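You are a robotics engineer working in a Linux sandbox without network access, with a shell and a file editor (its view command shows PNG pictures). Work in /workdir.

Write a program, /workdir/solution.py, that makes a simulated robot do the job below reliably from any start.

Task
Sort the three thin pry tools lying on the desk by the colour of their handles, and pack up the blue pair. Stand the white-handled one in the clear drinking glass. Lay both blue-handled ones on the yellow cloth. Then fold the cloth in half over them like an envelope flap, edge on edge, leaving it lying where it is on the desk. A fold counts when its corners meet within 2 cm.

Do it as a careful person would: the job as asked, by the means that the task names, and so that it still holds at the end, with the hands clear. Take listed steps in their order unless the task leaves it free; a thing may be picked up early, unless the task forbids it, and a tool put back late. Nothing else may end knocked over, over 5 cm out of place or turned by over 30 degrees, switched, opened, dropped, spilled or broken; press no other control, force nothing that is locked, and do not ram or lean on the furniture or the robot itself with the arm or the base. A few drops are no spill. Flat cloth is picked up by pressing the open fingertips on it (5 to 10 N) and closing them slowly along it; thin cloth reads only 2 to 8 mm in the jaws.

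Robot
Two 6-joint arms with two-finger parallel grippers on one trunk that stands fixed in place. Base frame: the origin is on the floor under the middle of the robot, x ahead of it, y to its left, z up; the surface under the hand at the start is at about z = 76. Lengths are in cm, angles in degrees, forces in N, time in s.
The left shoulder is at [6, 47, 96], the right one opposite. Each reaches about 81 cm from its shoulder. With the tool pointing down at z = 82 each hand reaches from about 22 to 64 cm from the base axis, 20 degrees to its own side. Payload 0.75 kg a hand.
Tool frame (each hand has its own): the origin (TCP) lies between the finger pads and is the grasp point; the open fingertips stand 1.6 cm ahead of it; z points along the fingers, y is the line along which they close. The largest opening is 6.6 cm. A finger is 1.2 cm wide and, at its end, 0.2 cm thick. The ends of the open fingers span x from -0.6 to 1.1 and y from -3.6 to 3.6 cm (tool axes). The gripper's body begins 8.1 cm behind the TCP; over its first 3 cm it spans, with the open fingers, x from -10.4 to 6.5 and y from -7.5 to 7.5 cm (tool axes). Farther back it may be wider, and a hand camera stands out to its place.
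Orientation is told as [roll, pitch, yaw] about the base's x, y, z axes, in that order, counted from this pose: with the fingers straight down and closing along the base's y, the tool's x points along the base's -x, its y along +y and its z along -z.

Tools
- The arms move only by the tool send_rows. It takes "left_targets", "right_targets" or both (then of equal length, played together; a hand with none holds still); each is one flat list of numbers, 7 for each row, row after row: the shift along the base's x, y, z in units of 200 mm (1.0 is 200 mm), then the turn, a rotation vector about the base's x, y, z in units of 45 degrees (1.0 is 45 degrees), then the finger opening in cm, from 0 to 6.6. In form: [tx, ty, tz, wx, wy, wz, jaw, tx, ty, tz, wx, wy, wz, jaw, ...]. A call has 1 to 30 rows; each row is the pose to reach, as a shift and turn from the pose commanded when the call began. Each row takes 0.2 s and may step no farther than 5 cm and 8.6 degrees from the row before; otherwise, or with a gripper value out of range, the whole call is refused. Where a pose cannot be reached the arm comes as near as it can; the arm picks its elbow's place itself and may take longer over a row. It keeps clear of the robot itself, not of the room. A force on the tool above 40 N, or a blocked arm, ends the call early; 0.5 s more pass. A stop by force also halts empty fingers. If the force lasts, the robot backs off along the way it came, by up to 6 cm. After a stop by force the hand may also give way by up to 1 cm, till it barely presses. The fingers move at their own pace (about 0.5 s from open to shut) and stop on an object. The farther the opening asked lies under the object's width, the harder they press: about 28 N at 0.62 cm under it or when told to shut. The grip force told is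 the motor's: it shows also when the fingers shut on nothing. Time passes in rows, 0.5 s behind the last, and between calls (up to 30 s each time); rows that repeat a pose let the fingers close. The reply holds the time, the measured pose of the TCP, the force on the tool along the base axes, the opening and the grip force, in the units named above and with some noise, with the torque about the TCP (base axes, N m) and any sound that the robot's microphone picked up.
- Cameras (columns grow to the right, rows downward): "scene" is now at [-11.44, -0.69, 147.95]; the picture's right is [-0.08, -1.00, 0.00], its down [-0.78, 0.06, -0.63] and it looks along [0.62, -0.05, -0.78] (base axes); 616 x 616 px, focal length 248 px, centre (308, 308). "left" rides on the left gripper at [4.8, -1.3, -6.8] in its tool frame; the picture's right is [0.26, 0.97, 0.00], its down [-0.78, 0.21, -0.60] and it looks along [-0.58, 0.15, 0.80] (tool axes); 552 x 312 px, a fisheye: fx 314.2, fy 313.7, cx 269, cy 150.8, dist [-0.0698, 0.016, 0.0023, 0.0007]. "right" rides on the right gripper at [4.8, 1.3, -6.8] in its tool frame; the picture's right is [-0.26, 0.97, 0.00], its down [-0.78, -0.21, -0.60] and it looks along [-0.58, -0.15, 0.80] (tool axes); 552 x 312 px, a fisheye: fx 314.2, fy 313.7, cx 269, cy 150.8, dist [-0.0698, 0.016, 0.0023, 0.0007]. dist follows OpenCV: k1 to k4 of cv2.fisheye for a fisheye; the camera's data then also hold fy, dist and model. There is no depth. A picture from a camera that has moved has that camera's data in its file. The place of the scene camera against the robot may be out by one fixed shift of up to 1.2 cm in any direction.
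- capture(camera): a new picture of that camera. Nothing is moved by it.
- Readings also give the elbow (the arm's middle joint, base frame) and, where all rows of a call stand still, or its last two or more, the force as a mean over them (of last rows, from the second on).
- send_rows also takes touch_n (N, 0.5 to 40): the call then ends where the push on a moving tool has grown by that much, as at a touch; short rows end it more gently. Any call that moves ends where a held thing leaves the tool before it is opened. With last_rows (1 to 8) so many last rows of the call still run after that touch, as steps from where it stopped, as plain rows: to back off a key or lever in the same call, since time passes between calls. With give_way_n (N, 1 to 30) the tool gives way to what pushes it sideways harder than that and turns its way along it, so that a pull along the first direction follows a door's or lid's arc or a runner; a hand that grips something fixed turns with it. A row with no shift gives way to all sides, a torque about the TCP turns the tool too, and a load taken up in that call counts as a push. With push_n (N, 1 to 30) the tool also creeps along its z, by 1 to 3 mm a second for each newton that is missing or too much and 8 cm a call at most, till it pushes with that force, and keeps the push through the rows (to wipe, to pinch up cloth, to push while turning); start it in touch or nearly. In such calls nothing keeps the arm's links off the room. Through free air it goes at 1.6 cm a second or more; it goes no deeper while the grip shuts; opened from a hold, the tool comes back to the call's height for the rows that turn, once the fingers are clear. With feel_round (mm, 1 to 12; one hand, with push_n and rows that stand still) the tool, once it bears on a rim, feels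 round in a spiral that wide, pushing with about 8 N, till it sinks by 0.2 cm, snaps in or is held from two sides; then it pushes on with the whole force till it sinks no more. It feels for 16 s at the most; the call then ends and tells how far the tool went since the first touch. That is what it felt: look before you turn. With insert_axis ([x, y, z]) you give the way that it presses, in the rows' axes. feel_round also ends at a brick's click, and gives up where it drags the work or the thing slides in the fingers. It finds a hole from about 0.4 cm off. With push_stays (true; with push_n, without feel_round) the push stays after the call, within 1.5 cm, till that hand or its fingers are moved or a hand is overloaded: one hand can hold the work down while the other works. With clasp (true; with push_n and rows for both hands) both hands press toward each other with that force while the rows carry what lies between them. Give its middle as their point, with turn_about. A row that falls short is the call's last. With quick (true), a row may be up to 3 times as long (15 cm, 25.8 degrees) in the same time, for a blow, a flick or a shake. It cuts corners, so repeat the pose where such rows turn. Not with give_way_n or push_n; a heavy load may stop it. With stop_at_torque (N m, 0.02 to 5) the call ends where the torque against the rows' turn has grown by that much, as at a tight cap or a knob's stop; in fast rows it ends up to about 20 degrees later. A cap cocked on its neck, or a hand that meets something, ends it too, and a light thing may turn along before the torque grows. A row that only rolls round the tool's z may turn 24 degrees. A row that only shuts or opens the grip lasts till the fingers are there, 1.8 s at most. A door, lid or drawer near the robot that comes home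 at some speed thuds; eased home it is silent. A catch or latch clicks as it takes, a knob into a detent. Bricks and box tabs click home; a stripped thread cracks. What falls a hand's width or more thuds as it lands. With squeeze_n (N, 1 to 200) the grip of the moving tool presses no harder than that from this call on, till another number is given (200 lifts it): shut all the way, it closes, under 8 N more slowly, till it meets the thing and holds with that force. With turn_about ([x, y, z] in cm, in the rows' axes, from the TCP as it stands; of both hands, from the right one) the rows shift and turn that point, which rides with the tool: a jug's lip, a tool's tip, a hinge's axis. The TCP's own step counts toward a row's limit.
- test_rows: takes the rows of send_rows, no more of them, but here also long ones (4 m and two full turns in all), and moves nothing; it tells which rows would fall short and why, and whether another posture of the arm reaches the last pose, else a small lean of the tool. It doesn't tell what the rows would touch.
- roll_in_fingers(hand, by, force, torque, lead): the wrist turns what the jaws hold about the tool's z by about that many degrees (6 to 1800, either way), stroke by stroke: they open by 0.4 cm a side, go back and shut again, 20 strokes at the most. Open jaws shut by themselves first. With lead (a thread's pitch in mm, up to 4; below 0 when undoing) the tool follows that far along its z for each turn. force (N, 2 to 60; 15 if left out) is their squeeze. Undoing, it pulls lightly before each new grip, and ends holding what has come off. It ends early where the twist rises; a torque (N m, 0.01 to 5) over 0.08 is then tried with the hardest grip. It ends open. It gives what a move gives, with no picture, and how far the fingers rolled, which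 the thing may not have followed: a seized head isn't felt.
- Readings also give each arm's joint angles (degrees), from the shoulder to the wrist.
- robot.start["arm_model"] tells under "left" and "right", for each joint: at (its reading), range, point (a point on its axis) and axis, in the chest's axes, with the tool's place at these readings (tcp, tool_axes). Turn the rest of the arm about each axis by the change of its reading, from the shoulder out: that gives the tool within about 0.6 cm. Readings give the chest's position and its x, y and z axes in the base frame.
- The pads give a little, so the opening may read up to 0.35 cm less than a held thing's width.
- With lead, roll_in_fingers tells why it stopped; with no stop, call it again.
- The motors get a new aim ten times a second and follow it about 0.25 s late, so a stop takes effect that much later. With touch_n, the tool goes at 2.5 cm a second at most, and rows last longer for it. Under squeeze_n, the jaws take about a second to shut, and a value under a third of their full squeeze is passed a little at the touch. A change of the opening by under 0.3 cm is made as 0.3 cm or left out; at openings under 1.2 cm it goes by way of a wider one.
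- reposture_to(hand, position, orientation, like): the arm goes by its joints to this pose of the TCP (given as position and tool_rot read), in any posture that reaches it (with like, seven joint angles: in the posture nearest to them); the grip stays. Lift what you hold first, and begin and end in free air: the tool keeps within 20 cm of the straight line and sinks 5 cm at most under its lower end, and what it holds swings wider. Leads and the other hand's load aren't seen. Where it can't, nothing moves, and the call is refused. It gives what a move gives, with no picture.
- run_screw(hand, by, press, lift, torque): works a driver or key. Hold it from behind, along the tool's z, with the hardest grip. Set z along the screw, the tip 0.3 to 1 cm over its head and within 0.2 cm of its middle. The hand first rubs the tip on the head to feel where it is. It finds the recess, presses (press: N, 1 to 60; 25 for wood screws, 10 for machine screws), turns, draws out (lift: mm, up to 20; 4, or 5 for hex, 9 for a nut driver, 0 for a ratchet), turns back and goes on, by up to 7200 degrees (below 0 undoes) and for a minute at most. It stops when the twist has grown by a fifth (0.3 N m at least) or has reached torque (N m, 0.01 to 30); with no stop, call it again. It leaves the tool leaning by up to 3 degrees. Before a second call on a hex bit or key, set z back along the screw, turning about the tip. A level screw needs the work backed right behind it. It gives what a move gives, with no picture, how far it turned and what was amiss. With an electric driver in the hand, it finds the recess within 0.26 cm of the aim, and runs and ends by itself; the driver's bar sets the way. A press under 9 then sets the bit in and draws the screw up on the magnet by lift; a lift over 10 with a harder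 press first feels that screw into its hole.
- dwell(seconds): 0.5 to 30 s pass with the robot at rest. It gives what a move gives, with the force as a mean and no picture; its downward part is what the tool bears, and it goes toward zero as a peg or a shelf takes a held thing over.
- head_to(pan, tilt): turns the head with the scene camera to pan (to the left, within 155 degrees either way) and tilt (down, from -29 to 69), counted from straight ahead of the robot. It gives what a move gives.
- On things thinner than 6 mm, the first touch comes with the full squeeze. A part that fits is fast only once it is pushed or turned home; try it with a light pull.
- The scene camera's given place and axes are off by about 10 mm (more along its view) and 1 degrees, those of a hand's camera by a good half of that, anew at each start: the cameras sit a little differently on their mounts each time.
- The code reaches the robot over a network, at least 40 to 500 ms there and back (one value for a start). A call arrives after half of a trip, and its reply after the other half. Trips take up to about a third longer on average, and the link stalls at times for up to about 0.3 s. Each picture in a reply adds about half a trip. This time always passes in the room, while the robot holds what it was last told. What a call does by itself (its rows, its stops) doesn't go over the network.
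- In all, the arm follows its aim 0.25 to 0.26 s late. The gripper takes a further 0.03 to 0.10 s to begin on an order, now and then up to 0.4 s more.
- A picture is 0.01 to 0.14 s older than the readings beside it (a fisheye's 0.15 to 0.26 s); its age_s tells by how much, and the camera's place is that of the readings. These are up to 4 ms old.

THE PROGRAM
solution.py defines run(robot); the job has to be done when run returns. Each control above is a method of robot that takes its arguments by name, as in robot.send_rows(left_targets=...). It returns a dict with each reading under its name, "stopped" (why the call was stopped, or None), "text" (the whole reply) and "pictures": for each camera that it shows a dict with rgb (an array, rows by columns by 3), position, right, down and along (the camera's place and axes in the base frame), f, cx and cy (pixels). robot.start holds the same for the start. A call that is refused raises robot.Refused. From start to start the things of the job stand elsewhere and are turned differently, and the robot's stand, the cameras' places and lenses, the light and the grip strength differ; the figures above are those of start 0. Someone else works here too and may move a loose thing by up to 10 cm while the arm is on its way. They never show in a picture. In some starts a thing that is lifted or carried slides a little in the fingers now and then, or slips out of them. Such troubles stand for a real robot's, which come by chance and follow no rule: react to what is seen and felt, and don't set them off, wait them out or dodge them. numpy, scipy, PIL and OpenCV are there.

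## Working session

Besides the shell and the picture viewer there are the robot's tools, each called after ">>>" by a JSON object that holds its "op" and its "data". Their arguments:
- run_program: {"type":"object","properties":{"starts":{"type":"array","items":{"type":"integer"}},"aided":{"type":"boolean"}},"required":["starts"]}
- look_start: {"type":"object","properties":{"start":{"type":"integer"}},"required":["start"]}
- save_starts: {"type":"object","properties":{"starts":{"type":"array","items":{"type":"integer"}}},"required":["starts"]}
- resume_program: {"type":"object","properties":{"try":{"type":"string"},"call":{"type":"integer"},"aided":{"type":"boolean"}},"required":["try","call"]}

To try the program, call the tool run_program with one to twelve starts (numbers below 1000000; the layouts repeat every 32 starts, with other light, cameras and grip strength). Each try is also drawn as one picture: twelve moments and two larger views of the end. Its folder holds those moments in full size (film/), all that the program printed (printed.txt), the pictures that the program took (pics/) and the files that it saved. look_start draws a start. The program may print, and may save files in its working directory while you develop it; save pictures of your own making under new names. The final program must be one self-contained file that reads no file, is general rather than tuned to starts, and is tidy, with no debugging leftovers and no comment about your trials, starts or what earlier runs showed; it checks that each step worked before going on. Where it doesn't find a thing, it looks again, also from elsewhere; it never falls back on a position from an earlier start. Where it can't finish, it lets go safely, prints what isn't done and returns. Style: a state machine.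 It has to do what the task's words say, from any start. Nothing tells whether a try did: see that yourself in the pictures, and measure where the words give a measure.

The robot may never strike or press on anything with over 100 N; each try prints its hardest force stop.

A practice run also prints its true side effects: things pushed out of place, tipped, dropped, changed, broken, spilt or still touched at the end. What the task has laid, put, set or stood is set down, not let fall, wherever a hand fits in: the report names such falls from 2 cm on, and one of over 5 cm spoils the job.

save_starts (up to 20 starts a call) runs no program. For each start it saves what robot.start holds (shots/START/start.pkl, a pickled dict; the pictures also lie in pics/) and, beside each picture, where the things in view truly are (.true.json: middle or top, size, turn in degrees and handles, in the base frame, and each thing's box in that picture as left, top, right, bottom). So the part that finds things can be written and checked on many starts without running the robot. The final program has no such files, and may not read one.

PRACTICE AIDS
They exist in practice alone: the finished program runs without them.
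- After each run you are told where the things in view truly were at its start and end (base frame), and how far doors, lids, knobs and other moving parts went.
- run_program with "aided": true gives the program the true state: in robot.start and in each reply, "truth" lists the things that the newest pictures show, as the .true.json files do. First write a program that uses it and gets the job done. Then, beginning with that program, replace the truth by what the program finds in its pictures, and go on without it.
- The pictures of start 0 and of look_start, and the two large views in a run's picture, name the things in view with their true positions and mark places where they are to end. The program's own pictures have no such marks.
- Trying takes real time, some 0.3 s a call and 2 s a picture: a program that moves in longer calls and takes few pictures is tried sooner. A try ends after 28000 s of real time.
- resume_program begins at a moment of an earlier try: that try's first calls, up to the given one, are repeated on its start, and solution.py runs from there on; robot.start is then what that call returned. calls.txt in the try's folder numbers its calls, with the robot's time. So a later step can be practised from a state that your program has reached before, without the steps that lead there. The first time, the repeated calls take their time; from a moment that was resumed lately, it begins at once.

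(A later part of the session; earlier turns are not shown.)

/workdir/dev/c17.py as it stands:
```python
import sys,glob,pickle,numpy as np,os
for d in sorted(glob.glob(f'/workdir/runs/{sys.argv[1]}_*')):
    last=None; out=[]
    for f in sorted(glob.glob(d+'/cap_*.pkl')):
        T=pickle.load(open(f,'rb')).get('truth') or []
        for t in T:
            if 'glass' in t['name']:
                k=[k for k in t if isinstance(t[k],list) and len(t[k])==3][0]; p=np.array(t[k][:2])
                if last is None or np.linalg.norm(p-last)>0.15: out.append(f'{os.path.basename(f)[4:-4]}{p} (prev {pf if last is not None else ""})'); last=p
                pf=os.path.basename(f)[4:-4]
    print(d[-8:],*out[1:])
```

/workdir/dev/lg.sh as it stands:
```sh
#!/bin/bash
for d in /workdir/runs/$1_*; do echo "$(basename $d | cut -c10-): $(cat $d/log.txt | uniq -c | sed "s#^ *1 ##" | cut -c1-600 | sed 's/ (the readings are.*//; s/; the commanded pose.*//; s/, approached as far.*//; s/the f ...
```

>>> {"op": "run_program", "data": {"starts": [597,629,661,693,601,633,665,600,602,603,604,605], "aided": true}}

```text
start 597: the program ran to its end; ended at 379 s after 325 calls; force stops 0; side effects: none; picture: runs/050_start597/film.png
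truly, at the start (base frame, cm): pry tool middle [30.3, 24.0, 76.4], turned -90.0 degrees; pry tool middle [30.3, 19.0, 76.4], turned -90.0 degrees; microfibre cloth middle [40.3, -7.3, 76.3], its own corners [[23.8, 9.7, 76.3], [23.5, -22.7, 76.4], [55.8, -23.5, 76.5], [56.0, 8.7, 76.7]], 100% lying open; pry tool middle [30.3, 14.0, 76.4], turned -90.0 degrees; right desk area top [40.2, -7.2, 76.0], turned -90.0 degrees; rinsing glass middle [49.1, 15.3, 80.6], turned -165.0 degrees; joystick middle [66.9, 14.8, 89.3], turned to -0.0 degrees (shut 0.0, open -12.0); coin button middle [67.9, 27.0, 87.5], slid to -0.0 (shut 0.0, open 0.3); start button middle [64.6, 7.4, 81.1], slid to -0.0 (shut 0.0, open 0.3); task lamp switch middle [54.6, -26.2, 78.8], slid to 0.0 (shut 0.0, open 0.7)
truly, at the end (base frame, cm): pry tool middle [49.9, 16.1, 82.6], turned 150.0 degrees; beaker top [49.1, 15.3, 77.2], turned -165.0 degrees; microfibre cloth middle [32.1, -6.5, 76.7], its own corners [[23.7, 9.5, 76.3], [24.9, -22.8, 76.4], [24.4, -21.7, 77.4], [24.6, 9.9, 77.9]], 51% lying open; right desk area top [40.2, -7.2, 76.0], turned -90.0 degrees; rinsing glass middle [49.1, 15.3, 80.6], turned -165.0 degrees; task lamp switch middle [54.6, -26.2, 78.8], slid to 0.0 (shut 0.0, open 0.7); joystick middle [66.9, 14.8, 89.3], turned to -0.0 degrees (shut 0.0, open -12.0); monitor power button middle [73.3, -39.6, 100.6], slid to -0.0 (shut 0.0, open 0.2); blue nippers middle [63.2, 45.8, 76.7], turned -129.0 degrees; circuit board middle [65.9, 39.8, 76.9], turned -38.0 degrees
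truly, parts that move: joystick turns from 0 (shut) to -12 (open) degrees: -0 at the start, -0 to -0 on the way, -0 at the end; coin button slides from 0 (shut) to 3 (open) mm: -0 at the start, -0 to -0 on the way, -0 at the end; start button slides from 0 (shut) to 3 (open) mm: -0 at the start, -0 to -0 on the way, -0 at the end; task lamp switch slides from 0 (shut) to 7 (open) mm: 0 at the start, 0 to 0 on the way, 0 at the end; nippers handle turns from 0 (shut) to 14 (open) degrees: -0 at the start, -0 to -0 on the way, -0 at the end; select button slides from 0 (shut) to 3 (open) mm: -0 at the start, -0 to -0 on the way, -0 at the end; b button slides from 0 (shut) to 3 (open) mm: -0 at the start, -0 to -0 on the way, -0 at the end; a button slides from 0 (shut) to 3 (open) mm: -0 at the start, -0 to -0 on the way, -0 at the end

start 629: the program ran to its end; ended at 361 s after 337 calls; force stops 0; side effects: none; picture: runs/050_start629/film.png
truly, at the start (base frame, cm): pry tool middle [30.3, 24.0, 76.4], turned -90.0 degrees; beaker top [49.1, 15.3, 77.2], turned -165.0 degrees; pry tool middle [30.3, 19.0, 76.4], turned -90.0 degrees; microfibre cloth middle [40.3, -7.3, 76.3], its own corners [[23.8, 9.7, 76.3], [23.5, -22.7, 76.4], [55.8, -23.5, 76.5], [56.0, 8.7, 76.7]], 100% lying open; pry tool middle [30.3, 14.0, 76.4], turned -90.0 degrees; right desk area top [40.2, -7.2, 76.0], turned -90.0 degrees; rinsing glass middle [49.1, 15.3, 80.6], turned -165.0 degrees; joystick middle [66.9, 14.8, 89.3], turned to -0.0 degrees (shut 0.0, open -12.0); coin button middle [67.9, 27.0, 87.5], slid to -0.0 (shut 0.0, open 0.3); start button middle [64.6, 7.4, 81.1], slid to -0.0 (shut 0.0, open 0.3); select button middle [67.5,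 2.4, 81.1], slid to -0.0 (shut 0.0, open 0.3); nippers handle middle [60.3, 46.7, 76.7], turned to -0.0 degrees (shut 0.0, open 14.0); b button middle [72.7, 3.9, 85.8], slid to -0.0 (shut 0.0, open 0.3); circuit board middle [65.9, 39.8, 76.9], turned -38.0 degrees; blue nippers middle [63.2, 45.8, 76.7], turned -129.0 degrees; a button middle [74.9, 0.8, 86.0], slid to -0.0 (shut 0.0, open 0.3)
truly, at the end (base frame, cm): pry tool middle [49.8, 16.3, 82.6], turned 122.0 degrees; beaker top [49.1, 15.3, 77.2], turned -165.0 degrees; microfibre cloth middle [31.8, -6.8, 76.7], its own corners [[23.9, 9.4, 76.3], [24.6, -22.9, 76.4], [23.1, -21.8, 76.8], [24.3, 10.0, 77.0]], 52% lying open; right desk area top [40.2, -7.2, 76.0], turned -90.0 degrees; rinsing glass middle [49.1, 15.3, 80.6], turned -165.0 degrees; task lamp switch middle [54.6, -26.2, 78.8], slid to 0.0 (shut 0.0, open 0.7); joystick middle [66.9, 14.8, 89.3], turned to -0.0 degrees (shut 0.0, open -12.0); monitor power button middle [73.3, -39.6, 100.6], slid to -0.0 (shut 0.0, open 0.2); wall lamp button middle [63.0, -61.2, 98.2], slid to -0.0 (shut 0.0, open 0.3); blue nippers middle [63.2, 45.8, 76.7], turned -129.0 degrees; circuit board middle [65.9, 39.8, 76.9], turned -38.0 degrees
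truly, parts that move: joystick turns from 0 (shut) to -12 (open) degrees: -0 at the start, -0 to -0 on the way, -0 at the end; coin button slides from 0 (shut) to 3 (open) mm: -0 at the start, -0 to -0 on the way, -0 at the end; start button slides from 0 (shut) to 3 (open) mm: -0 at the start, -0 to -0 on the way, -0 at the end; select button slides from 0 (shut) to 3 (open) mm: -0 at the start, -0 to -0 on the way, -0 at the end; nippers handle turns from 0 (shut) to 14 (open) degrees: -0 at the start, -0 to -0 on the way, -0 at the end; b button slides from 0 (shut) to 3 (open) mm: -0 at the start, -0 to -0 on the way, -0 at the end; a button slides from 0 (shut) to 3 (open) mm: -0 at the start, -0 to -0 on the way, -0 at the end; monitor power button slides from 0 (shut) to 2 (open) mm: -0 at the start, -0 to -0 on the way, -0 at the end

start 661: the program ran to its end; ended at 429 s after 349 calls; force stops 0; side effects: none; picture: runs/050_start661/film.png
truly, at the start (base frame, cm): pry tool middle [30.3, 24.0, 76.4], turned -90.0 degrees; pry tool middle [30.3, 19.0, 76.4], turned -90.0 degrees; microfibre cloth middle [40.3, -7.3, 76.3], its own corners [[23.8, 9.7, 76.3], [23.5, -22.7, 76.4], [55.8, -23.5, 76.5], [56.0, 8.8, 76.7]], 100% lying open; pry tool middle [30.3, 14.0, 76.4], turned -90.0 degrees; right desk area top [40.2, -7.2, 76.0], turned -90.0 degrees; rinsing glass middle [49.1, 15.3, 80.6], turned -165.0 degrees; joystick middle [66.9, 14.8, 89.3], turned to -0.0 degrees (shut 0.0, open -12.0); task lamp switch middle [54.6, -26.2, 78.8], slid to 0.0 (shut 0.0, open 0.7); coin button middle [67.9, 27.0, 87.5], slid to -0.0 (shut 0.0, open 0.3); start button middle [64.6, 7.4, 81.1], slid to -0.0 (shut 0.0, open 0.3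); select button middle [67.5, 2.5, 81.1], slid to -0.0 (shut 0.0, open 0.3); b button middle [72.7, 3.9, 85.8], slid to -0.0 (shut 0.0, open 0.3); arcade control panel middle [72.1, 8.9, 85.3], turned to -0.0 degrees (shut 0.0, open 75.0); a button middle [74.9, 0.8, 86.0], slid to -0.0 (shut 0.0, open 0.3); nippers handle middle [60.3, 46.7, 76.7], turned to -0.0 degrees (shut 0.0, open 14.0); r button middle [76.2, -2.8, 85.6], slid to -0.0 (shut 0.0, open 0.3)
truly, at the end (base frame, cm): pry tool middle [49.6, 16.5, 82.7], turned 150.0 degrees; beaker top [49.1, 15.3, 77.2], turned -165.0 degrees; microfibre cloth middle [32.0, -6.6, 76.7], its own corners [[24.0, 9.6, 76.3], [24.3, -22.7, 76.4], [23.9, -21.5, 77.7], [24.5, 10.1, 77.0]], 51% lying open; right desk area top [40.2, -7.2, 76.0], turned -90.0 degrees; rinsing glass middle [49.1, 15.3, 80.6], turned -165.0 degrees; task lamp switch middle [54.6, -26.2, 78.8], slid to 0.0 (shut 0.0, open 0.7); joystick middle [66.9, 14.8, 89.3], turned to -0.0 degrees (shut 0.0, open -12.0); wall lamp button middle [63.0, -61.1, 98.2], slid to -0.0 (shut 0.0, open 0.3); blue nippers middle [63.2, 45.8, 76.7], turned -129.0 degrees; circuit board middle [65.9, 39.8, 76.9], turned -38.0 degrees
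truly, parts that move: joystick turns from 0 (shut) to -12 (open) degrees: -0 at the start, -0 to -0 on the way, -0 at the end; task lamp switch slides from 0 (shut) to 7 (open) mm: 0 at the start, 0 to 0 on the way, 0 at the end; coin button slides from 0 (shut) to 3 (open) mm: -0 at the start, -0 to -0 on the way, -0 at the end; start button slides from 0 (shut) to 3 (open) mm: -0 at the start, -0 to -0 on the way, -0 at the end; select button slides from 0 (shut) to 3 (open) mm: -0 at the start, -0 to -0 on the way, -0 at the end; b button slides from 0 (shut) to 3 (open) mm: -0 at the start, -0 to -0 on the way, -0 at the end; arcade control panel turns from 0 (shut) to 75 (open) degrees: -0 at the start, -0 to -0 on the way, -0 at the end; a button slides from 0 (shut) to 3 (open) mm: -0 at the start, -0 to -0 on the way, -0 at the end

start 693: the program ran to its end; ended at 425 s after 374 calls; force stops 0; side effects: none; picture: runs/050_start693/film.png
truly, at the start (base frame, cm): pry tool middle [30.3, 24.0, 76.4], turned -90.0 degrees; pry tool middle [30.3, 19.0, 76.4], turned -90.0 degrees; microfibre cloth middle [40.3, -7.3, 76.3], its own corners [[23.8, 9.7, 76.3], [23.5, -22.7, 76.4], [55.8, -23.5, 76.5], [56.0, 8.8, 76.7]], 100% lying open; pry tool middle [30.3, 14.0, 76.4], turned -90.0 degrees; right desk area top [40.2, -7.2, 76.0], turned -90.0 degrees; rinsing glass middle [49.1, 15.3, 80.6], turned -165.0 degrees; coin button middle [67.9, 27.0, 87.5], slid to -0.0 (shut 0.0, open 0.3); joystick middle [66.9, 14.8, 89.3], turned to -0.0 degrees (shut 0.0, open -12.0); nippers handle middle [60.3, 46.7, 76.7], turned to -0.0 degrees (shut 0.0, open 14.0); blue nippers middle [63.2, 45.8, 76.7], turned -129.0 degrees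; circuit board middle [65.9, 39.8, 76.9], turned -38.0 degrees; screen link lead middle [78.6, 31.4, 98.8]; start button middle [64.6, 7.4, 81.1], slid to -0.0 (shut 0.0, open 0.3)
truly, at the end (base frame, cm): pry tool middle [49.5, 16.6, 82.7], turned 119.0 degrees; beaker top [49.1, 15.3, 77.2], turned -165.0 degrees; pry tool middle [33.6, -5.4, 76.8], turned 173.0 degrees; microfibre cloth middle [31.1, -6.6, 76.7], its own corners [[25.1, 10.5, 76.3], [21.9, -21.5, 76.4], [21.2, -21.1, 76.9], [25.1, 10.6, 77.1]], 52% lying open; pry tool middle [31.0, -6.0, 76.8], turned 173.0 degrees; right desk area top [40.2, -7.2, 76.0], turned -90.0 degrees; rinsing glass middle [49.1, 15.3, 80.6], turned -165.0 degrees; joystick middle [66.9, 14.8, 89.3], turned to -0.0 degrees (shut 0.0, open -12.0); blue nippers middle [63.2, 45.8, 76.7], turned -129.0 degrees; circuit board middle [65.9, 39.8, 76.9], turned -38.0 degrees
truly, parts that move: coin button slides from 0 (shut) to 3 (open) mm: -0 at the start, -0 to -0 on the way, -0 at the end; joystick turns from 0 (shut) to -12 (open) degrees: -0 at the start, -0 to -0 on the way, -0 at the end; nippers handle turns from 0 (shut) to 14 (open) degrees: -0 at the start, -0 to -0 on the way, -0 at the end; start button slides from 0 (shut) to 3 (open) mm: -0 at the start, -0 to -0 on the way, -0 at the end; select button slides from 0 (shut) to 3 (open) mm: -0 at the start, -0 to -0 on the way, -0 at the end; b button slides from 0 (shut) to 3 (open) mm: -0 at the start, -0 to -0 on the way, -0 at the end; a button slides from 0 (shut) to 3 (open) mm: -0 at the start, -0 to -0 on the way, -0 at the end; r button slides from 0 (shut) to 3 (open) mm: -0 at the start, -0 to -0 on the way, -0 at the end

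start 601: the program ran to its end; ended at 397 s after 306 calls; force stops 0; side effects: none; picture: runs/050_start601/film.png
truly, at the start (base frame, cm): pry tool middle [30.3, 19.0, 76.4], turned -90.0 degrees; beaker top [45.1, 19.9, 77.2], turned 154.0 degrees; pry tool middle [30.3, 14.0, 76.4], turned -90.0 degrees; microfibre cloth middle [40.3, -12.3, 76.3], its own corners [[23.8, 4.7, 76.3], [23.5, -27.7, 76.4], [55.8, -28.5, 76.5], [56.0, 3.8, 76.7]], 100% lying open; pry tool middle [30.3, 9.0, 76.4], turned -90.0 degrees; right desk area top [40.2, -12.2, 76.0], turned -90.0 degrees; rinsing glass middle [45.1, 19.9, 80.6], turned 154.0 degrees; task lamp switch middle [54.6, -31.2, 78.8], slid to 0.0 (shut 0.0, open 0.7); coin button middle [67.9, 22.0, 87.5], slid to -0.0 (shut 0.0, open 0.3); joystick middle [66.9, 9.8, 89.3], turned to -0.0 degrees (shut 0.0, open -12.0); start button middle [64.6, 2.4, 81.1], slid to -0.0 (shut 0.0, open 0.3); select button middle [67.5, -2.5, 81.1], slid to -0.0 (shut 0.0, open 0.3); b button middle [72.7, -1.1, 85.8], slid to -0.0 (shut 0.0, open 0.3); nippers handle middle [60.3, 41.7, 76.7], turned to -0.0 degrees (shut 0.0, open 14.0); circuit board middle [65.9, 34.8, 76.9], turned -38.0 degrees; arcade control panel middle [72.1, 3.9, 85.3], turned to -0.0 degrees (shut 0.0, open 75.0)
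truly, at the end (base frame, cm): pry tool middle [45.8, 20.8, 82.6], turned 176.0 degrees; beaker top [45.1, 19.9, 77.2], turned 154.0 degrees; microfibre cloth middle [32.2, -12.0, 76.7], its own corners [[24.8, 4.7, 76.3], [24.8, -27.6, 76.4], [24.1, -27.8, 77.0], [23.8, 4.0, 77.0]], 54% lying open; right desk area top [40.2, -12.2, 76.0], turned -90.0 degrees; rinsing glass middle [45.1, 19.9, 80.6], turned 154.0 degrees; task lamp switch middle [54.6, -31.2, 78.8], slid to 0.0 (shut 0.0, open 0.7); nippers handle middle [60.3, 41.7, 76.7], turned to -0.0 degrees (shut 0.0, open 14.0); blue nippers middle [63.2, 40.8, 76.7], turned -129.0 degrees; monitor power button middle [73.3, -44.6, 100.6], slid to -0.0 (shut 0.0, open 0.2); circuit board middle [65.9, 34.8, 76.9], turned -38.0 degrees; joystick middle [66.9, 9.8, 89.3], turned to -0.0 degrees (shut 0.0, open -12.0)
truly, parts that move: task lamp switch slides from 0 (shut) to 7 (open) mm: 0 at the start, 0 to 0 on the way, 0 at the end; coin button slides from 0 (shut) to 3 (open) mm: -0 at the start, -0 to -0 on the way, -0 at the end; joystick turns from 0 (shut) to -12 (open) degrees: -0 at the start, -0 to -0 on the way, -0 at the end; start button slides from 0 (shut) to 3 (open) mm: -0 at the start, -0 to -0 on the way, -0 at the end; select button slides from 0 (shut) to 3 (open) mm: -0 at the start, -0 to -0 on the way, -0 at the end; b button slides from 0 (shut) to 3 (open) mm: -0 at the start, -0 to -0 on the way, -0 at the end; nippers handle turns from 0 (shut) to 14 (open) degrees: -0 at the start, -0 to -0 on the way, -0 at the end; arcade control panel turns from 0 (shut) to 75 (open) degrees: -0 at the start, -0 to -0 on the way, -0 at the end

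start 633: the program ran to its end; ended at 435 s after 308 calls; force stops 0; side effects: none; picture: runs/050_start633/film.png
truly, at the start (base frame, cm): pry tool middle [30.3, 19.0, 76.4], turned -90.0 degrees; beaker top [45.1, 19.9, 77.2], turned 154.0 degrees; pry tool middle [30.3, 14.0, 76.4], turned -90.0 degrees; microfibre cloth middle [40.3, -12.3, 76.3], its own corners [[23.8, 4.7, 76.3], [23.5, -27.7, 76.4], [55.8, -28.5, 76.5], [56.0, 3.8, 76.7]], 100% lying open; pry tool middle [30.3, 9.0, 76.4], turned -90.0 degrees; right desk area top [40.2, -12.2, 76.0], turned -90.0 degrees; rinsing glass middle [45.1, 19.9, 80.6], turned 154.0 degrees; joystick middle [66.9, 9.8, 89.3], turned to -0.0 degrees (shut 0.0, open -12.0); coin button middle [67.9, 22.0, 87.5], slid to -0.0 (shut 0.0, open 0.3); start button middle [64.6, 2.4, 81.1], slid to -0.0 (shut 0.0, open 0.3)
truly, at the end (base frame, cm): pry tool middle [45.9, 20.8, 82.6], turned -158.0 degrees; beaker top [45.1, 19.9, 77.2], turned 154.0 degrees; microfibre cloth middle [32.3, -11.8, 76.7], its own corners [[24.6, 4.7, 76.3], [24.3, -27.6, 76.5], [24.6, -27.2, 77.4], [24.5, 4.7, 77.1]], 51% lying open; right desk area top [40.2, -12.2, 76.0], turned -90.0 degrees; rinsing glass middle [45.1, 19.9, 80.6], turned 154.0 degrees; task lamp switch middle [54.6, -31.2, 78.8], slid to 0.0 (shut 0.0, open 0.7); nippers handle middle [60.3, 41.7, 76.7], turned to -0.0 degrees (shut 0.0, open 14.0); blue nippers middle [63.2, 40.8, 76.7], turned -129.0 degrees; circuit board middle [65.9, 34.8, 76.9], turned -38.0 degrees; joystick middle [66.9, 9.8, 89.3], turned to -0.0 degrees (shut 0.0, open -12.0)
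truly, parts that move: joystick turns from 0 (shut) to -12 (open) degrees: -0 at the start, -0 to -0 on the way, -0 at the end; coin button slides from 0 (shut) to 3 (open) mm: -0 at the start, -0 to -0 on the way, -0 at the end; start button slides from 0 (shut) to 3 (open) mm: -0 at the start, -0 to -0 on the way, -0 at the end; task lamp switch slides from 0 (shut) to 7 (open) mm: 0 at the start, 0 to 0 on the way, 0 at the end; nippers handle turns from 0 (shut) to 14 (open) degrees: -0 at the start, -0 to -0 on the way, -0 at the end; select button slides from 0 (shut) to 3 (open) mm: -0 at the start, -0 to -0 on the way, -0 at the end; b button slides from 0 (shut) to 3 (open) mm: -0 at the start, -0 to -0 on the way, -0 at the end; a button slides from 0 (shut) to 3 (open) mm: -0 at the start, -0 to -0 on the way, -0 at the end

start 665: the program ran to its end; ended at 465 s after 296 calls; force stops 0; side effects: none; picture: runs/050_start665/film.png
truly, at the start (base frame, cm): pry tool middle [30.3, 19.0, 76.4], turned -90.0 degrees; beaker top [45.1, 19.9, 77.2], turned 154.0 degrees; pry tool middle [30.3, 14.0, 76.4], turned -90.0 degrees; microfibre cloth middle [40.3, -12.3, 76.3], its own corners [[23.8, 4.7, 76.3], [23.5, -27.7, 76.4], [55.8, -28.5, 76.5], [56.0, 3.7, 76.7]], 100% lying open; pry tool middle [30.3, 9.0, 76.4], turned -90.0 degrees; right desk area top [40.2, -12.2, 76.0], turned -90.0 degrees; rinsing glass middle [45.1, 19.9, 80.6], turned 154.0 degrees; coin button middle [67.9, 22.0, 87.5], slid to -0.0 (shut 0.0, open 0.3); joystick middle [66.9, 9.8, 89.3], turned to -0.0 degrees (shut 0.0, open -12.0); nippers handle middle [60.3, 41.7, 76.7], turned to -0.0 degrees (shut 0.0, open 14.0); blue nippers middle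 [63.2, 40.8, 76.7], turned -129.0 degrees; circuit board middle [65.9, 34.8, 76.9], turned -38.0 degrees; screen link lead middle [78.6, 26.4, 98.8]; video plug middle [69.1, 37.5, 76.8], turned -38.0 degrees; board power plug middle [70.2, 35.9, 76.7], turned -38.0 degrees; select button middle [67.5, -2.6, 81.1], slid to -0.0 (shut 0.0, open 0.3)
truly, at the end (base frame, cm): pry tool middle [45.5, 20.9, 82.6], turned 127.0 degrees; beaker top [45.1, 19.9, 77.2], turned 154.0 degrees; microfibre cloth middle [32.6, -11.3, 76.7], its own corners [[25.0, 5.1, 76.3], [24.7, -27.1, 76.5], [25.0, -26.8, 77.3], [24.7, 5.1, 77.1]], 51% lying open; right desk area top [40.2, -12.2, 76.0], turned -90.0 degrees; rinsing glass middle [45.1, 19.9, 80.6], turned 154.0 degrees; task lamp switch middle [54.6, -31.2, 78.8], slid to 0.0 (shut 0.0, open 0.7); nippers handle middle [60.3, 41.7, 76.7], turned to -0.0 degrees (shut 0.0, open 14.0); blue nippers middle [63.2, 40.8, 76.7], turned -129.0 degrees; monitor power button middle [73.3, -44.6, 100.6], slid to -0.0 (shut 0.0, open 0.2); circuit board middle [65.9, 34.8, 76.9], turned -38.0 degrees; joystick middle [66.9, 9.8, 89.3], turned to -0.0 degrees (shut 0.0, open -12.0)
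truly, parts that move: coin button slides from 0 (shut) to 3 (open) mm: -0 at the start, -0 to -0 on the way, -0 at the end; joystick turns from 0 (shut) to -12 (open) degrees: -0 at the start, -0 to -0 on the way, -0 at the end; nippers handle turns from 0 (shut) to 14 (open) degrees: -0 at the start, -0 to -0 on the way, -0 at the end; select button slides from 0 (shut) to 3 (open) mm: -0 at the start, -0 to -0 on the way, -0 at the end; b button slides from 0 (shut) to 3 (open) mm: -0 at the start, -0 to -0 on the way, -0 at the end; a button slides from 0 (shut) to 3 (open) mm: -0 at the start, -0 to -0 on the way, -0 at the end; arcade control panel turns from 0 (shut) to 75 (open) degrees: -0 at the start, -0 to -0 on the way, -0 at the end; task lamp switch slides from 0 (shut) to 7 (open) mm: 0 at the start, 0 to 0 on the way, 0 at the end

start 600: the program ran to its end; ended at 433 s after 310 calls; force stops 0; side effects: none; picture: runs/050_start600/film.png
truly, at the start (base frame, cm): pry tool middle [30.3, 24.0, 76.4], turned -90.0 degrees; beaker top [45.1, 17.7, 77.2], turned 13.0 degrees; pry tool middle [30.3, 19.0, 76.4], turned -90.0 degrees; microfibre cloth middle [40.3, -7.3, 76.3], its own corners [[23.8, 9.7, 76.3], [23.5, -22.7, 76.4], [55.8, -23.5, 76.5], [56.0, 8.7, 76.7]], 100% lying open; pry tool middle [30.3, 14.0, 76.4], turned -90.0 degrees; right desk area top [40.2, -7.2, 76.0], turned -90.0 degrees; rinsing glass middle [45.1, 17.7, 80.6], turned 13.0 degrees; joystick middle [66.9, 14.8, 89.3], turned to -0.0 degrees (shut 0.0, open -12.0); coin button middle [67.9, 27.0, 87.5], slid to -0.0 (shut 0.0, open 0.3); start button middle [64.6, 7.4, 81.1], slid to -0.0 (shut 0.0, open 0.3); task lamp switch middle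 [54.6, -26.2, 78.8], slid to 0.0 (shut 0.0, open 0.7); screen link lead middle [78.6, 31.4, 98.8]; select button middle [67.5, 2.4, 81.1], slid to -0.0 (shut 0.0, open 0.3); circuit board middle [65.9, 39.8, 76.9], turned -38.0 degrees; arcade control panel middle [72.1, 8.9, 85.3], turned to -0.0 degrees (shut 0.0, open 75.0); nippers handle middle [60.3, 46.7, 76.7], turned to -0.0 degrees (shut 0.0, open 14.0)
truly, at the end (base frame, cm): pry tool middle [45.6, 18.7, 82.6], turned 150.0 degrees; beaker top [45.1, 17.7, 77.2], turned 13.0 degrees; microfibre cloth middle [32.8, -7.0, 76.7], its own corners [[24.9, 9.8, 76.3], [24.4, -22.5, 76.5], [25.2, -22.5, 77.3], [25.1, 8.8, 77.1]], 51% lying open; right desk area top [40.2, -7.2, 76.0], turned -90.0 degrees; rinsing glass middle [45.1, 17.7, 80.6], turned 13.0 degrees; task lamp switch middle [54.6, -26.2, 78.8], slid to 0.0 (shut 0.0, open 0.7); joystick middle [66.9, 14.8, 89.3], turned to -0.0 degrees (shut 0.0, open -12.0); wall lamp button middle [63.0, -61.2, 98.2], slid to -0.0 (shut 0.0, open 0.3); blue nippers middle [63.2, 45.8, 76.7], turned -129.0 degrees; circuit board middle [65.9, 39.8, 76.9], turned -38.0 degrees
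truly, parts that move: joystick turns from 0 (shut) to -12 (open) degrees: -0 at the start, -0 to -0 on the way, -0 at the end; coin button slides from 0 (shut) to 3 (open) mm: -0 at the start, -0 to -0 on the way, -0 at the end; start button slides from 0 (shut) to 3 (open) mm: -0 at the start, -0 to -0 on the way, -0 at the end; task lamp switch slides from 0 (shut) to 7 (open) mm: 0 at the start, 0 to 0 on the way, 0 at the end; select button slides from 0 (shut) to 3 (open) mm: -0 at the start, -0 to -0 on the way, -0 at the end; arcade control panel turns from 0 (shut) to 75 (open) degrees: -0 at the start, -0 to -0 on the way, -0 at the end; nippers handle turns from 0 (shut) to 14 (open) degrees: -0 at the start, -0 to -0 on the way, -0 at the end; wall lamp button slides from 0 (shut) to 3 (open) mm: -0 at the start, -0 to -0 on the way, -0 at the end

start 602: the program ran to its end; ended at 352 s after 311 calls; force stops 0; side effects: none; picture: runs/050_start602/film.png
truly, at the start (base frame, cm): pry tool middle [30.3, 24.0, 76.4], turned -90.0 degrees; beaker top [43.9, 16.2, 77.2], turned 167.0 degrees; pry tool middle [30.3, 19.0, 76.4], turned -90.0 degrees; microfibre cloth middle [40.3, -7.3, 76.3], its own corners [[23.8, 9.7, 76.3], [23.5, -22.7, 76.4], [55.8, -23.5, 76.5], [56.0, 8.7, 76.7]], 100% lying open; pry tool middle [30.3, 14.0, 76.4], turned -90.0 degrees; right desk area top [40.2, -7.2, 76.0], turned -90.0 degrees; rinsing glass middle [43.9, 16.2, 80.6], turned 167.0 degrees; task lamp switch middle [54.6, -26.2, 78.8], slid to 0.0 (shut 0.0, open 0.7); start button middle [64.6, 7.4, 81.1], slid to -0.0 (shut 0.0, open 0.3); coin button middle [67.9, 27.0, 87.5], slid to -0.0 (shut 0.0, open 0.3); joystick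 middle [66.9, 14.8, 89.3], turned to -0.0 degrees (shut 0.0, open -12.0); select button middle [67.5, 2.4, 81.1], slid to -0.0 (shut 0.0, open 0.3); b button middle [72.7, 3.9, 85.8], slid to -0.0 (shut 0.0, open 0.3); arcade control panel middle [72.1, 8.9, 85.3], turned to -0.0 degrees (shut 0.0, open 75.0); a button middle [74.9, 0.8, 86.0], slid to -0.0 (shut 0.0, open 0.3); nippers handle middle [60.3, 46.7, 76.7], turned to -0.0 degrees (shut 0.0, open 14.0)
truly, at the end (base frame, cm): pry tool middle [44.2, 17.3, 82.6], turned 71.0 degrees; beaker top [43.9, 16.2, 77.2], turned 167.0 degrees; microfibre cloth middle [32.3, -6.8, 76.7], its own corners [[24.8, 9.8, 76.3], [24.3, -22.5, 76.5], [24.3, -22.4, 77.3], [24.4, 9.6, 76.9]], 51% lying open; right desk area top [40.2, -7.2, 76.0], turned -90.0 degrees; rinsing glass middle [43.9, 16.2, 80.6], turned 167.0 degrees; task lamp switch middle [54.6, -26.2, 78.8], slid to 0.0 (shut 0.0, open 0.7); joystick middle [66.9, 14.8, 89.3], turned to -0.0 degrees (shut 0.0, open -12.0); wall lamp button middle [63.0, -61.2, 98.2], slid to -0.0 (shut 0.0, open 0.3); blue nippers middle [63.2, 45.8, 76.7], turned -129.0 degrees; circuit board middle [65.9, 39.8, 76.9], turned -38.0 degrees
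truly, parts that move: task lamp switch slides from 0 (shut) to 7 (open) mm: 0 at the start, 0 to 0 on the way, 0 at the end; start button slides from 0 (shut) to 3 (open) mm: -0 at the start, -0 to -0 on the way, -0 at the end; coin button slides from 0 (shut) to 3 (open) mm: -0 at the start, -0 to -0 on the way, -0 at the end; joystick turns from 0 (shut) to -12 (open) degrees: -0 at the start, -0 to -0 on the way, -0 at the end; select button slides from 0 (shut) to 3 (open) mm: -0 at the start, -0 to -0 on the way, -0 at the end; b button slides from 0 (shut) to 3 (open) mm: -0 at the start, -0 to -0 on the way, -0 at the end; arcade control panel turns from 0 (shut) to 75 (open) degrees: -0 at the start, -0 to -0 on the way, -0 at the end; a button slides from 0 (shut) to 3 (open) mm: -0 at the start, -0 to -0 on the way, -0 at the end

start 603: the program ran to its end; ended at 369 s after 305 calls; force stops 0; side effects: none; picture: runs/050_start603/film.png
truly, at the start (base frame, cm): pry tool middle [30.3, 24.0, 76.4], turned -90.0 degrees; beaker top [45.4, 27.8, 77.2], turned 95.0 degrees; pry tool middle [30.3, 19.0, 76.4], turned -90.0 degrees; microfibre cloth middle [40.3, -7.3, 76.3], its own corners [[23.8, 9.7, 76.3], [23.5, -22.7, 76.4], [55.8, -23.5, 76.5], [56.0, 8.7, 76.7]], 100% lying open; pry tool middle [30.3, 14.0, 76.4], turned -90.0 degrees; right desk area top [40.2, -7.2, 76.0], turned -90.0 degrees; rinsing glass middle [45.4, 27.8, 80.6], turned 95.0 degrees; coin button middle [67.9, 27.0, 87.5], slid to -0.0 (shut 0.0, open 0.3); nippers handle middle [60.3, 46.7, 76.7], turned to -0.0 degrees (shut 0.0, open 14.0); blue nippers middle [63.2, 45.8, 76.7], turned -129.0 degrees; joystick middle [66.9, 14.8, 89.3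], turned to -0.0 degrees (shut 0.0, open -12.0); circuit board middle [65.9, 39.8, 76.9], turned -38.0 degrees; start button middle [64.6, 7.4, 81.1], slid to -0.0 (shut 0.0, open 0.3); screen link lead middle [78.6, 31.4, 98.8]; select button middle [67.5, 2.4, 81.1], slid to -0.0 (shut 0.0, open 0.3); video plug middle [69.1, 42.5, 76.8], turned -38.0 degrees
truly, at the end (base frame, cm): pry tool middle [44.9, 29.0, 82.6], turned 50.0 degrees; microfibre cloth middle [32.5, -6.4, 76.7], its own corners [[24.8, 10.3, 76.3], [24.2, -22.0, 76.5], [24.4, -21.6, 77.5], [25.1, 9.8, 77.5]], 51% lying open; right desk area top [40.2, -7.2, 76.0], turned -90.0 degrees; rinsing glass middle [45.4, 27.8, 80.6], turned 95.0 degrees; task lamp switch middle [54.6, -26.2, 78.8], slid to 0.0 (shut 0.0, open 0.7); joystick middle [66.9, 14.8, 89.3], turned to -0.0 degrees (shut 0.0, open -12.0); blue nippers middle [63.2, 45.8, 76.7], turned -129.0 degrees; circuit board middle [65.9, 39.8, 76.9], turned -38.0 degrees
truly, parts that move: coin button slides from 0 (shut) to 3 (open) mm: -0 at the start, -0 to -0 on the way, -0 at the end; nippers handle turns from 0 (shut) to 14 (open) degrees: -0 at the start, -0 to -0 on the way, -0 at the end; joystick turns from 0 (shut) to -12 (open) degrees: -0 at the start, -0 to -0 on the way, -0 at the end; start button slides from 0 (shut) to 3 (open) mm: -0 at the start, -0 to -0 on the way, -0 at the end; select button slides from 0 (shut) to 3 (open) mm: -0 at the start, -0 to -0 on the way, -0 at the end; b button slides from 0 (shut) to 3 (open) mm: -0 at the start, -0 to -0 on the way, -0 at the end; a button slides from 0 (shut) to 3 (open) mm: -0 at the start, -0 to -0 on the way, -0 at the end; r button slides from 0 (shut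) to 3 (open) mm: -0 at the start, -0 to -0 on the way, -0 at the end

start 604: the program ran to its end; ended at 337 s after 307 calls; force stops 0; side effects: none; picture: runs/050_start604/film.png
truly, at the start (base frame, cm): pry tool middle [30.3, 24.0, 76.4], turned -90.0 degrees; beaker top [48.1, 23.3, 77.2], turned 142.0 degrees; pry tool middle [30.3, 19.0, 76.4], turned -90.0 degrees; microfibre cloth middle [40.3, -7.3, 76.3], its own corners [[23.8, 9.7, 76.3], [23.5, -22.7, 76.4], [55.8, -23.5, 76.5], [56.0, 8.7, 76.7]], 100% lying open; pry tool middle [30.3, 14.0, 76.4], turned -90.0 degrees; right desk area top [40.2, -7.2, 76.0], turned -90.0 degrees; rinsing glass middle [48.1, 23.3, 80.6], turned 142.0 degrees; coin button middle [67.9, 27.0, 87.5], slid to -0.0 (shut 0.0, open 0.3); joystick middle [66.9, 14.8, 89.3], turned to -0.0 degrees (shut 0.0, open -12.0); start button middle [64.6, 7.4, 81.1], slid to -0.0 (shut 0.0, open 0.3); task lamp switch middle [54.6, -26.2, 78.8], slid to 0.0 (shut 0.0, open 0.7); select button middle [67.5, 2.4, 81.1], slid to -0.0 (shut 0.0, open 0.3); nippers handle middle [60.3, 46.7, 76.7], turned to -0.0 degrees (shut 0.0, open 14.0); circuit board middle [65.9, 39.8, 76.9], turned -38.0 degrees; blue nippers middle [63.2, 45.8, 76.7], turned -129.0 degrees; b button middle [72.7, 3.9, 85.8], slid to -0.0 (shut 0.0, open 0.3)
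truly, at the end (base frame, cm): pry tool middle [47.6, 24.8, 82.7], turned 180.0 degrees; beaker top [48.1, 23.3, 77.2], turned 142.0 degrees; microfibre cloth middle [32.3, -6.7, 76.7], its own corners [[24.3, 9.6, 76.3], [24.6, -22.7, 76.5], [24.8, -22.4, 77.3], [24.3, 9.5, 77.2]], 52% lying open; right desk area top [40.2, -7.2, 76.0], turned -90.0 degrees; rinsing glass middle [48.1, 23.3, 80.6], turned 142.0 degrees; task lamp switch middle [54.6, -26.2, 78.8], slid to 0.0 (shut 0.0, open 0.7); joystick middle [66.9, 14.8, 89.3], turned to -0.0 degrees (shut 0.0, open -12.0); wall lamp button middle [63.0, -61.2, 98.2], slid to -0.0 (shut 0.0, open 0.3); blue nippers middle [63.2, 45.8, 76.7], turned -129.0 degrees; circuit board middle [65.9, 39.8, 76.9], turned -38.0 degrees
truly, parts that move: coin button slides from 0 (shut) to 3 (open) mm: -0 at the start, -0 to -0 on the way, -0 at the end; joystick turns from 0 (shut) to -12 (open) degrees: -0 at the start, -0 to -0 on the way, -0 at the end; start button slides from 0 (shut) to 3 (open) mm: -0 at the start, -0 to -0 on the way, -0 at the end; task lamp switch slides from 0 (shut) to 7 (open) mm: 0 at the start, 0 to 0 on the way, 0 at the end; select button slides from 0 (shut) to 3 (open) mm: -0 at the start, -0 to -0 on the way, -0 at the end; nippers handle turns from 0 (shut) to 14 (open) degrees: -0 at the start, -0 to -0 on the way, -0 at the end; b button slides from 0 (shut) to 3 (open) mm: -0 at the start, -0 to -0 on the way, -0 at the end; a button slides from 0 (shut) to 3 (open) mm: -0 at the start, -0 to -0 on the way, -0 at the end

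start 605: the program ran to its end; ended at 418 s after 390 calls; force stops 0; side effects: none; picture: runs/050_start605/film.png
truly, at the start (base frame, cm): pry tool middle [30.3, 24.0, 76.4], turned -90.0 degrees; beaker top [44.7, 23.9, 77.2], turned 164.0 degrees; pry tool middle [30.3, 19.0, 76.4], turned -90.0 degrees; microfibre cloth middle [40.3, -7.3, 76.3], its own corners [[23.8, 9.7, 76.3], [23.5, -22.7, 76.4], [55.8, -23.5, 76.5], [56.0, 8.8, 76.7]], 100% lying open; pry tool middle [30.3, 14.0, 76.4], turned -90.0 degrees; right desk area top [40.2, -7.2, 76.0], turned -90.0 degrees; rinsing glass middle [44.7, 23.9, 80.6], turned 164.0 degrees; coin button middle [67.9, 27.0, 87.5], slid to -0.0 (shut 0.0, open 0.3); joystick middle [66.9, 14.8, 89.3], turned to -0.0 degrees (shut 0.0, open -12.0); screen link lead middle [78.6, 31.4, 98.8]; nippers handle middle [60.3, 46.7, 76.7], turned to -0.0 degrees (shut 0.0, open 14.0); blue nippers middle [63.2, 45.8, 76.7], turned -129.0 degrees; circuit board middle [65.9, 39.8, 76.9], turned -38.0 degrees; video plug middle [69.1, 42.5, 76.8], turned -38.0 degrees; task lamp switch middle [54.6, -26.2, 78.8], slid to 0.0 (shut 0.0, open 0.7); board power plug middle [70.2, 41.0, 76.7], turned -38.0 degrees
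truly, at the end (base frame, cm): pry tool middle [44.2, 24.6, 82.6], turned 169.0 degrees; beaker top [44.8, 23.5, 77.2], turned 164.0 degrees; microfibre cloth middle [32.3, -6.8, 76.7], its own corners [[24.6, 9.9, 76.3], [23.9, -22.4, 76.5], [24.7, -22.6, 77.2], [24.6, 9.4, 77.1]], 51% lying open; right desk area top [40.2, -7.2, 76.0], turned -90.0 degrees; rinsing glass middle [44.8, 23.5, 80.6], turned 164.0 degrees; joystick middle [66.9, 14.8, 89.3], turned to -0.0 degrees (shut 0.0, open -12.0); blue nippers middle [63.2, 45.8, 76.7], turned -129.0 degrees; circuit board middle [65.9, 39.8, 76.9], turned -38.0 degrees
truly, parts that move: coin button slides from 0 (shut) to 3 (open) mm: -0 at the start, -0 to -0 on the way, -0 at the end; joystick turns from 0 (shut) to -12 (open) degrees: -0 at the start, -0 to -0 on the way, -0 at the end; nippers handle turns from 0 (shut) to 14 (open) degrees: -0 at the start, -0 to -0 on the way, -0 at the end; task lamp switch slides from 0 (shut) to 7 (open) mm: 0 at the start, 0 to 0 on the way, 0 at the end; start button slides from 0 (shut) to 3 (open) mm: -0 at the start, -0 to -0 on the way, -0 at the end; select button slides from 0 (shut) to 3 (open) mm: -0 at the start, -0 to -0 on the way, -0 at the end; b button slides from 0 (shut) to 3 (open) mm: -0 at the start, -0 to -0 on the way, -0 at the end; a button slides from 0 (shut) to 3 (open) mm: -0 at the start, -0 to -0 on the way, -0 at the end
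```

```bash
cd /workdir; bash dev/lg.sh 050; python3 dev/c17.py 050 2>&1 | tail -20
```

```text
629: 0 al 2.6 2.6 g0.21/24/0.0 g0.64/0/0.0 arch [0.4 1.] held [1.8 -1. 3.2] [2.1 1.4 2.4] tip [0.9 0.8] [0.6 -0.9] LAID [0.4 0.6 0.7] [-1.5 1.1 0.4] 1.0 1.9 drag [0.1 -0.3] [1.1 -0.2] Done. fmax 7.4 
665: 0 al 1.1 1.4 g0.24/0/0.0 g0.53/0/0.0 arch [1.3 1.1] held [0.9 -1. 2.5] [2.5 1.1 2.3] tip [0.9 1.4] [0.8 -1.] LAID [-0.3 -0. 0.8] [0.3 0.3 0.8] 0.9 0.9 drag [1.2 0.4] [1.2 0.6] Done. fmax 7.6 
600: 1 al 2.2 1.9 g0.46/0/0.0 g0.58/0/0.0 arch [1.1 0.9] held [0.9 -1.5 2.2] [2.4 1.4 2.4] tip [0.2 -0.] [0.8 -1.5] LAID [0.2 -1. 0.8] [0.8 0. 0.8] 1.3 1.1 drag [1.1 0.1] [0.9 0.2] Done. fmax 7.6 
661: 1 al 1.7 2.1 pick_white: stopped in row 4 (left hand): the held thing left the tool g0.25/24/0.0 g0.46/0/0.0 arch [0.4 0.8] held [1.4 -1. 2.8] [2.2 1.2 2.3] tip [0.7 0.6] [0.6 -0.8] LAID [0.5 0.5 0.7] [-0.4 1.2 1.3] 1.0 1.8 drag [0.2 -0.1] [0.8 0.] Done. fmax 7.2 
633: 2 al 0.7 1.1 g0.24/0/0.0 g0.78/0/0.0 arch [0.9 0.8] held [1.1 -1. 2.6] [2.3 1.3 2.3] tip [0.9 1.5] [0.7 -0.9] LAID [-0.1 -0. 0.8] [0.3 0.4 0.9] 0.8 1.0 drag [0.8 0.] [0.8 0.1] Done. fmax 7.4 
693: 2 al 1.1 3.3 g0.42/0/0.7 arch [1.5 -1.5] held [24.2 -18. 0.2] [3.4 -0.3 2.6] tip [1. -1.3] LAID [24.2 -18. 0.2] [1.2 -2.3 2.] 30.1 3.3 drag [1.6 0.8] [-1.5 1.] g0.44/0/0.0 arch [1.6 -1.5] held [0.5 -1.6 3.1] [-0.7 0.4 0.5] tip [-0.5 -0.7] LAID [0. 0.1 0.8] [-0.7 0.4 0.5] 0.8 0.9 drag [1.3 0.8] [-1.6 1.2] Done. fmax 8.5 
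597: 3 al 1.0 1.4 g0.57/24/0.0 g0.48/0/0.0 arch [0.7 1.] held [1.7 -1. 2.8] [2. 0.9 2.4] tip [0.6 0.3] [0.7 -0.9] LAID [0.9 0.4 1.6] [-0.5 1.1 1.] 1.9 1.6 drag [-0.1 -0.2] [1.4 -0.1] Done. fmax 7.6 
602: 3 al 0.7 1.6 g0.35/0/0.0 g0.3/0/0.0 arch [1.2 0.8] held [1.5 -1.1 3.2] [2.1 1. 2.3] tip [0.5 0.6] [0.5 -0.8] LAID [-0.4 -0.2 0.6] [-0. 0.1 0.8] 0.7 0.8 drag [1. 0.1] [0.8 0.2] Done. fmax 7.4 
605: 4 al 0.2 1.9 stand_white: left hand out of reach g0.48/0/0.0 g0.63/0/0.0 arch [1. 0.4] held [1.4 -1. 2.7] [2.5 0.9 2.7] tip [0.2 0.2] [0.3 -0.8] LAID [0. -0.5 0.8] [0.8 -0.2 0.7] 0.9 1.1 drag [0.8 0.2] [0.4 0.3] Done. fmax 17.7 
601: 5 al 0.8 1.3 g0.26/0/0.0 g0.58/0/0.0 arch [1. 1.3] held [0.2 -0.8 2.2] [2.2 1.3 2.2] tip [0.7 1.2] [0.5 -0.8] LAID [-1. -0.7 0.7] [-0.7 -0.2 0.6] 1.4 0.9 drag [1. 0.] [1.3 0.1] Done. fmax 8.0 
603: 6 al 2.5 2.6 pick_white: the white tool is not where it was lean12 g0.24/0/0.0 g0.55/0/0.0 arch [1.2 0.7] held [1. -1.5 2.5] [2.2 1.3 2.] tip [0.4 0.4] [1. -0.7] LAID [0.3 -0.5 1.2] [0.2 0.4 1.] 1.3 1.1 drag [1. 0.6] [0.7 0.7] Done. fmax 7.1 
604: 7 al 1.6 2.6 g0.57/0/0.0 g0.62/0/0.0 arch [0.6 1.1] held [1.2 -1.3 2.8] [2.3 1. 2.3] tip [0.3 -0.1] [0.2 -0.4] LAID [0. -0.1 0.9] [0.2 0.3 0.8] 0.9 0.9 drag [0.5 -0.1] [1.1 0.] Done. fmax 7.8 
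start597
start600
start601
start602
start603
start604
start605 12_viewsround_left[44.8 23.5] (prev 11_seeglass_left)
start629
start633
start661
start665
start693
```

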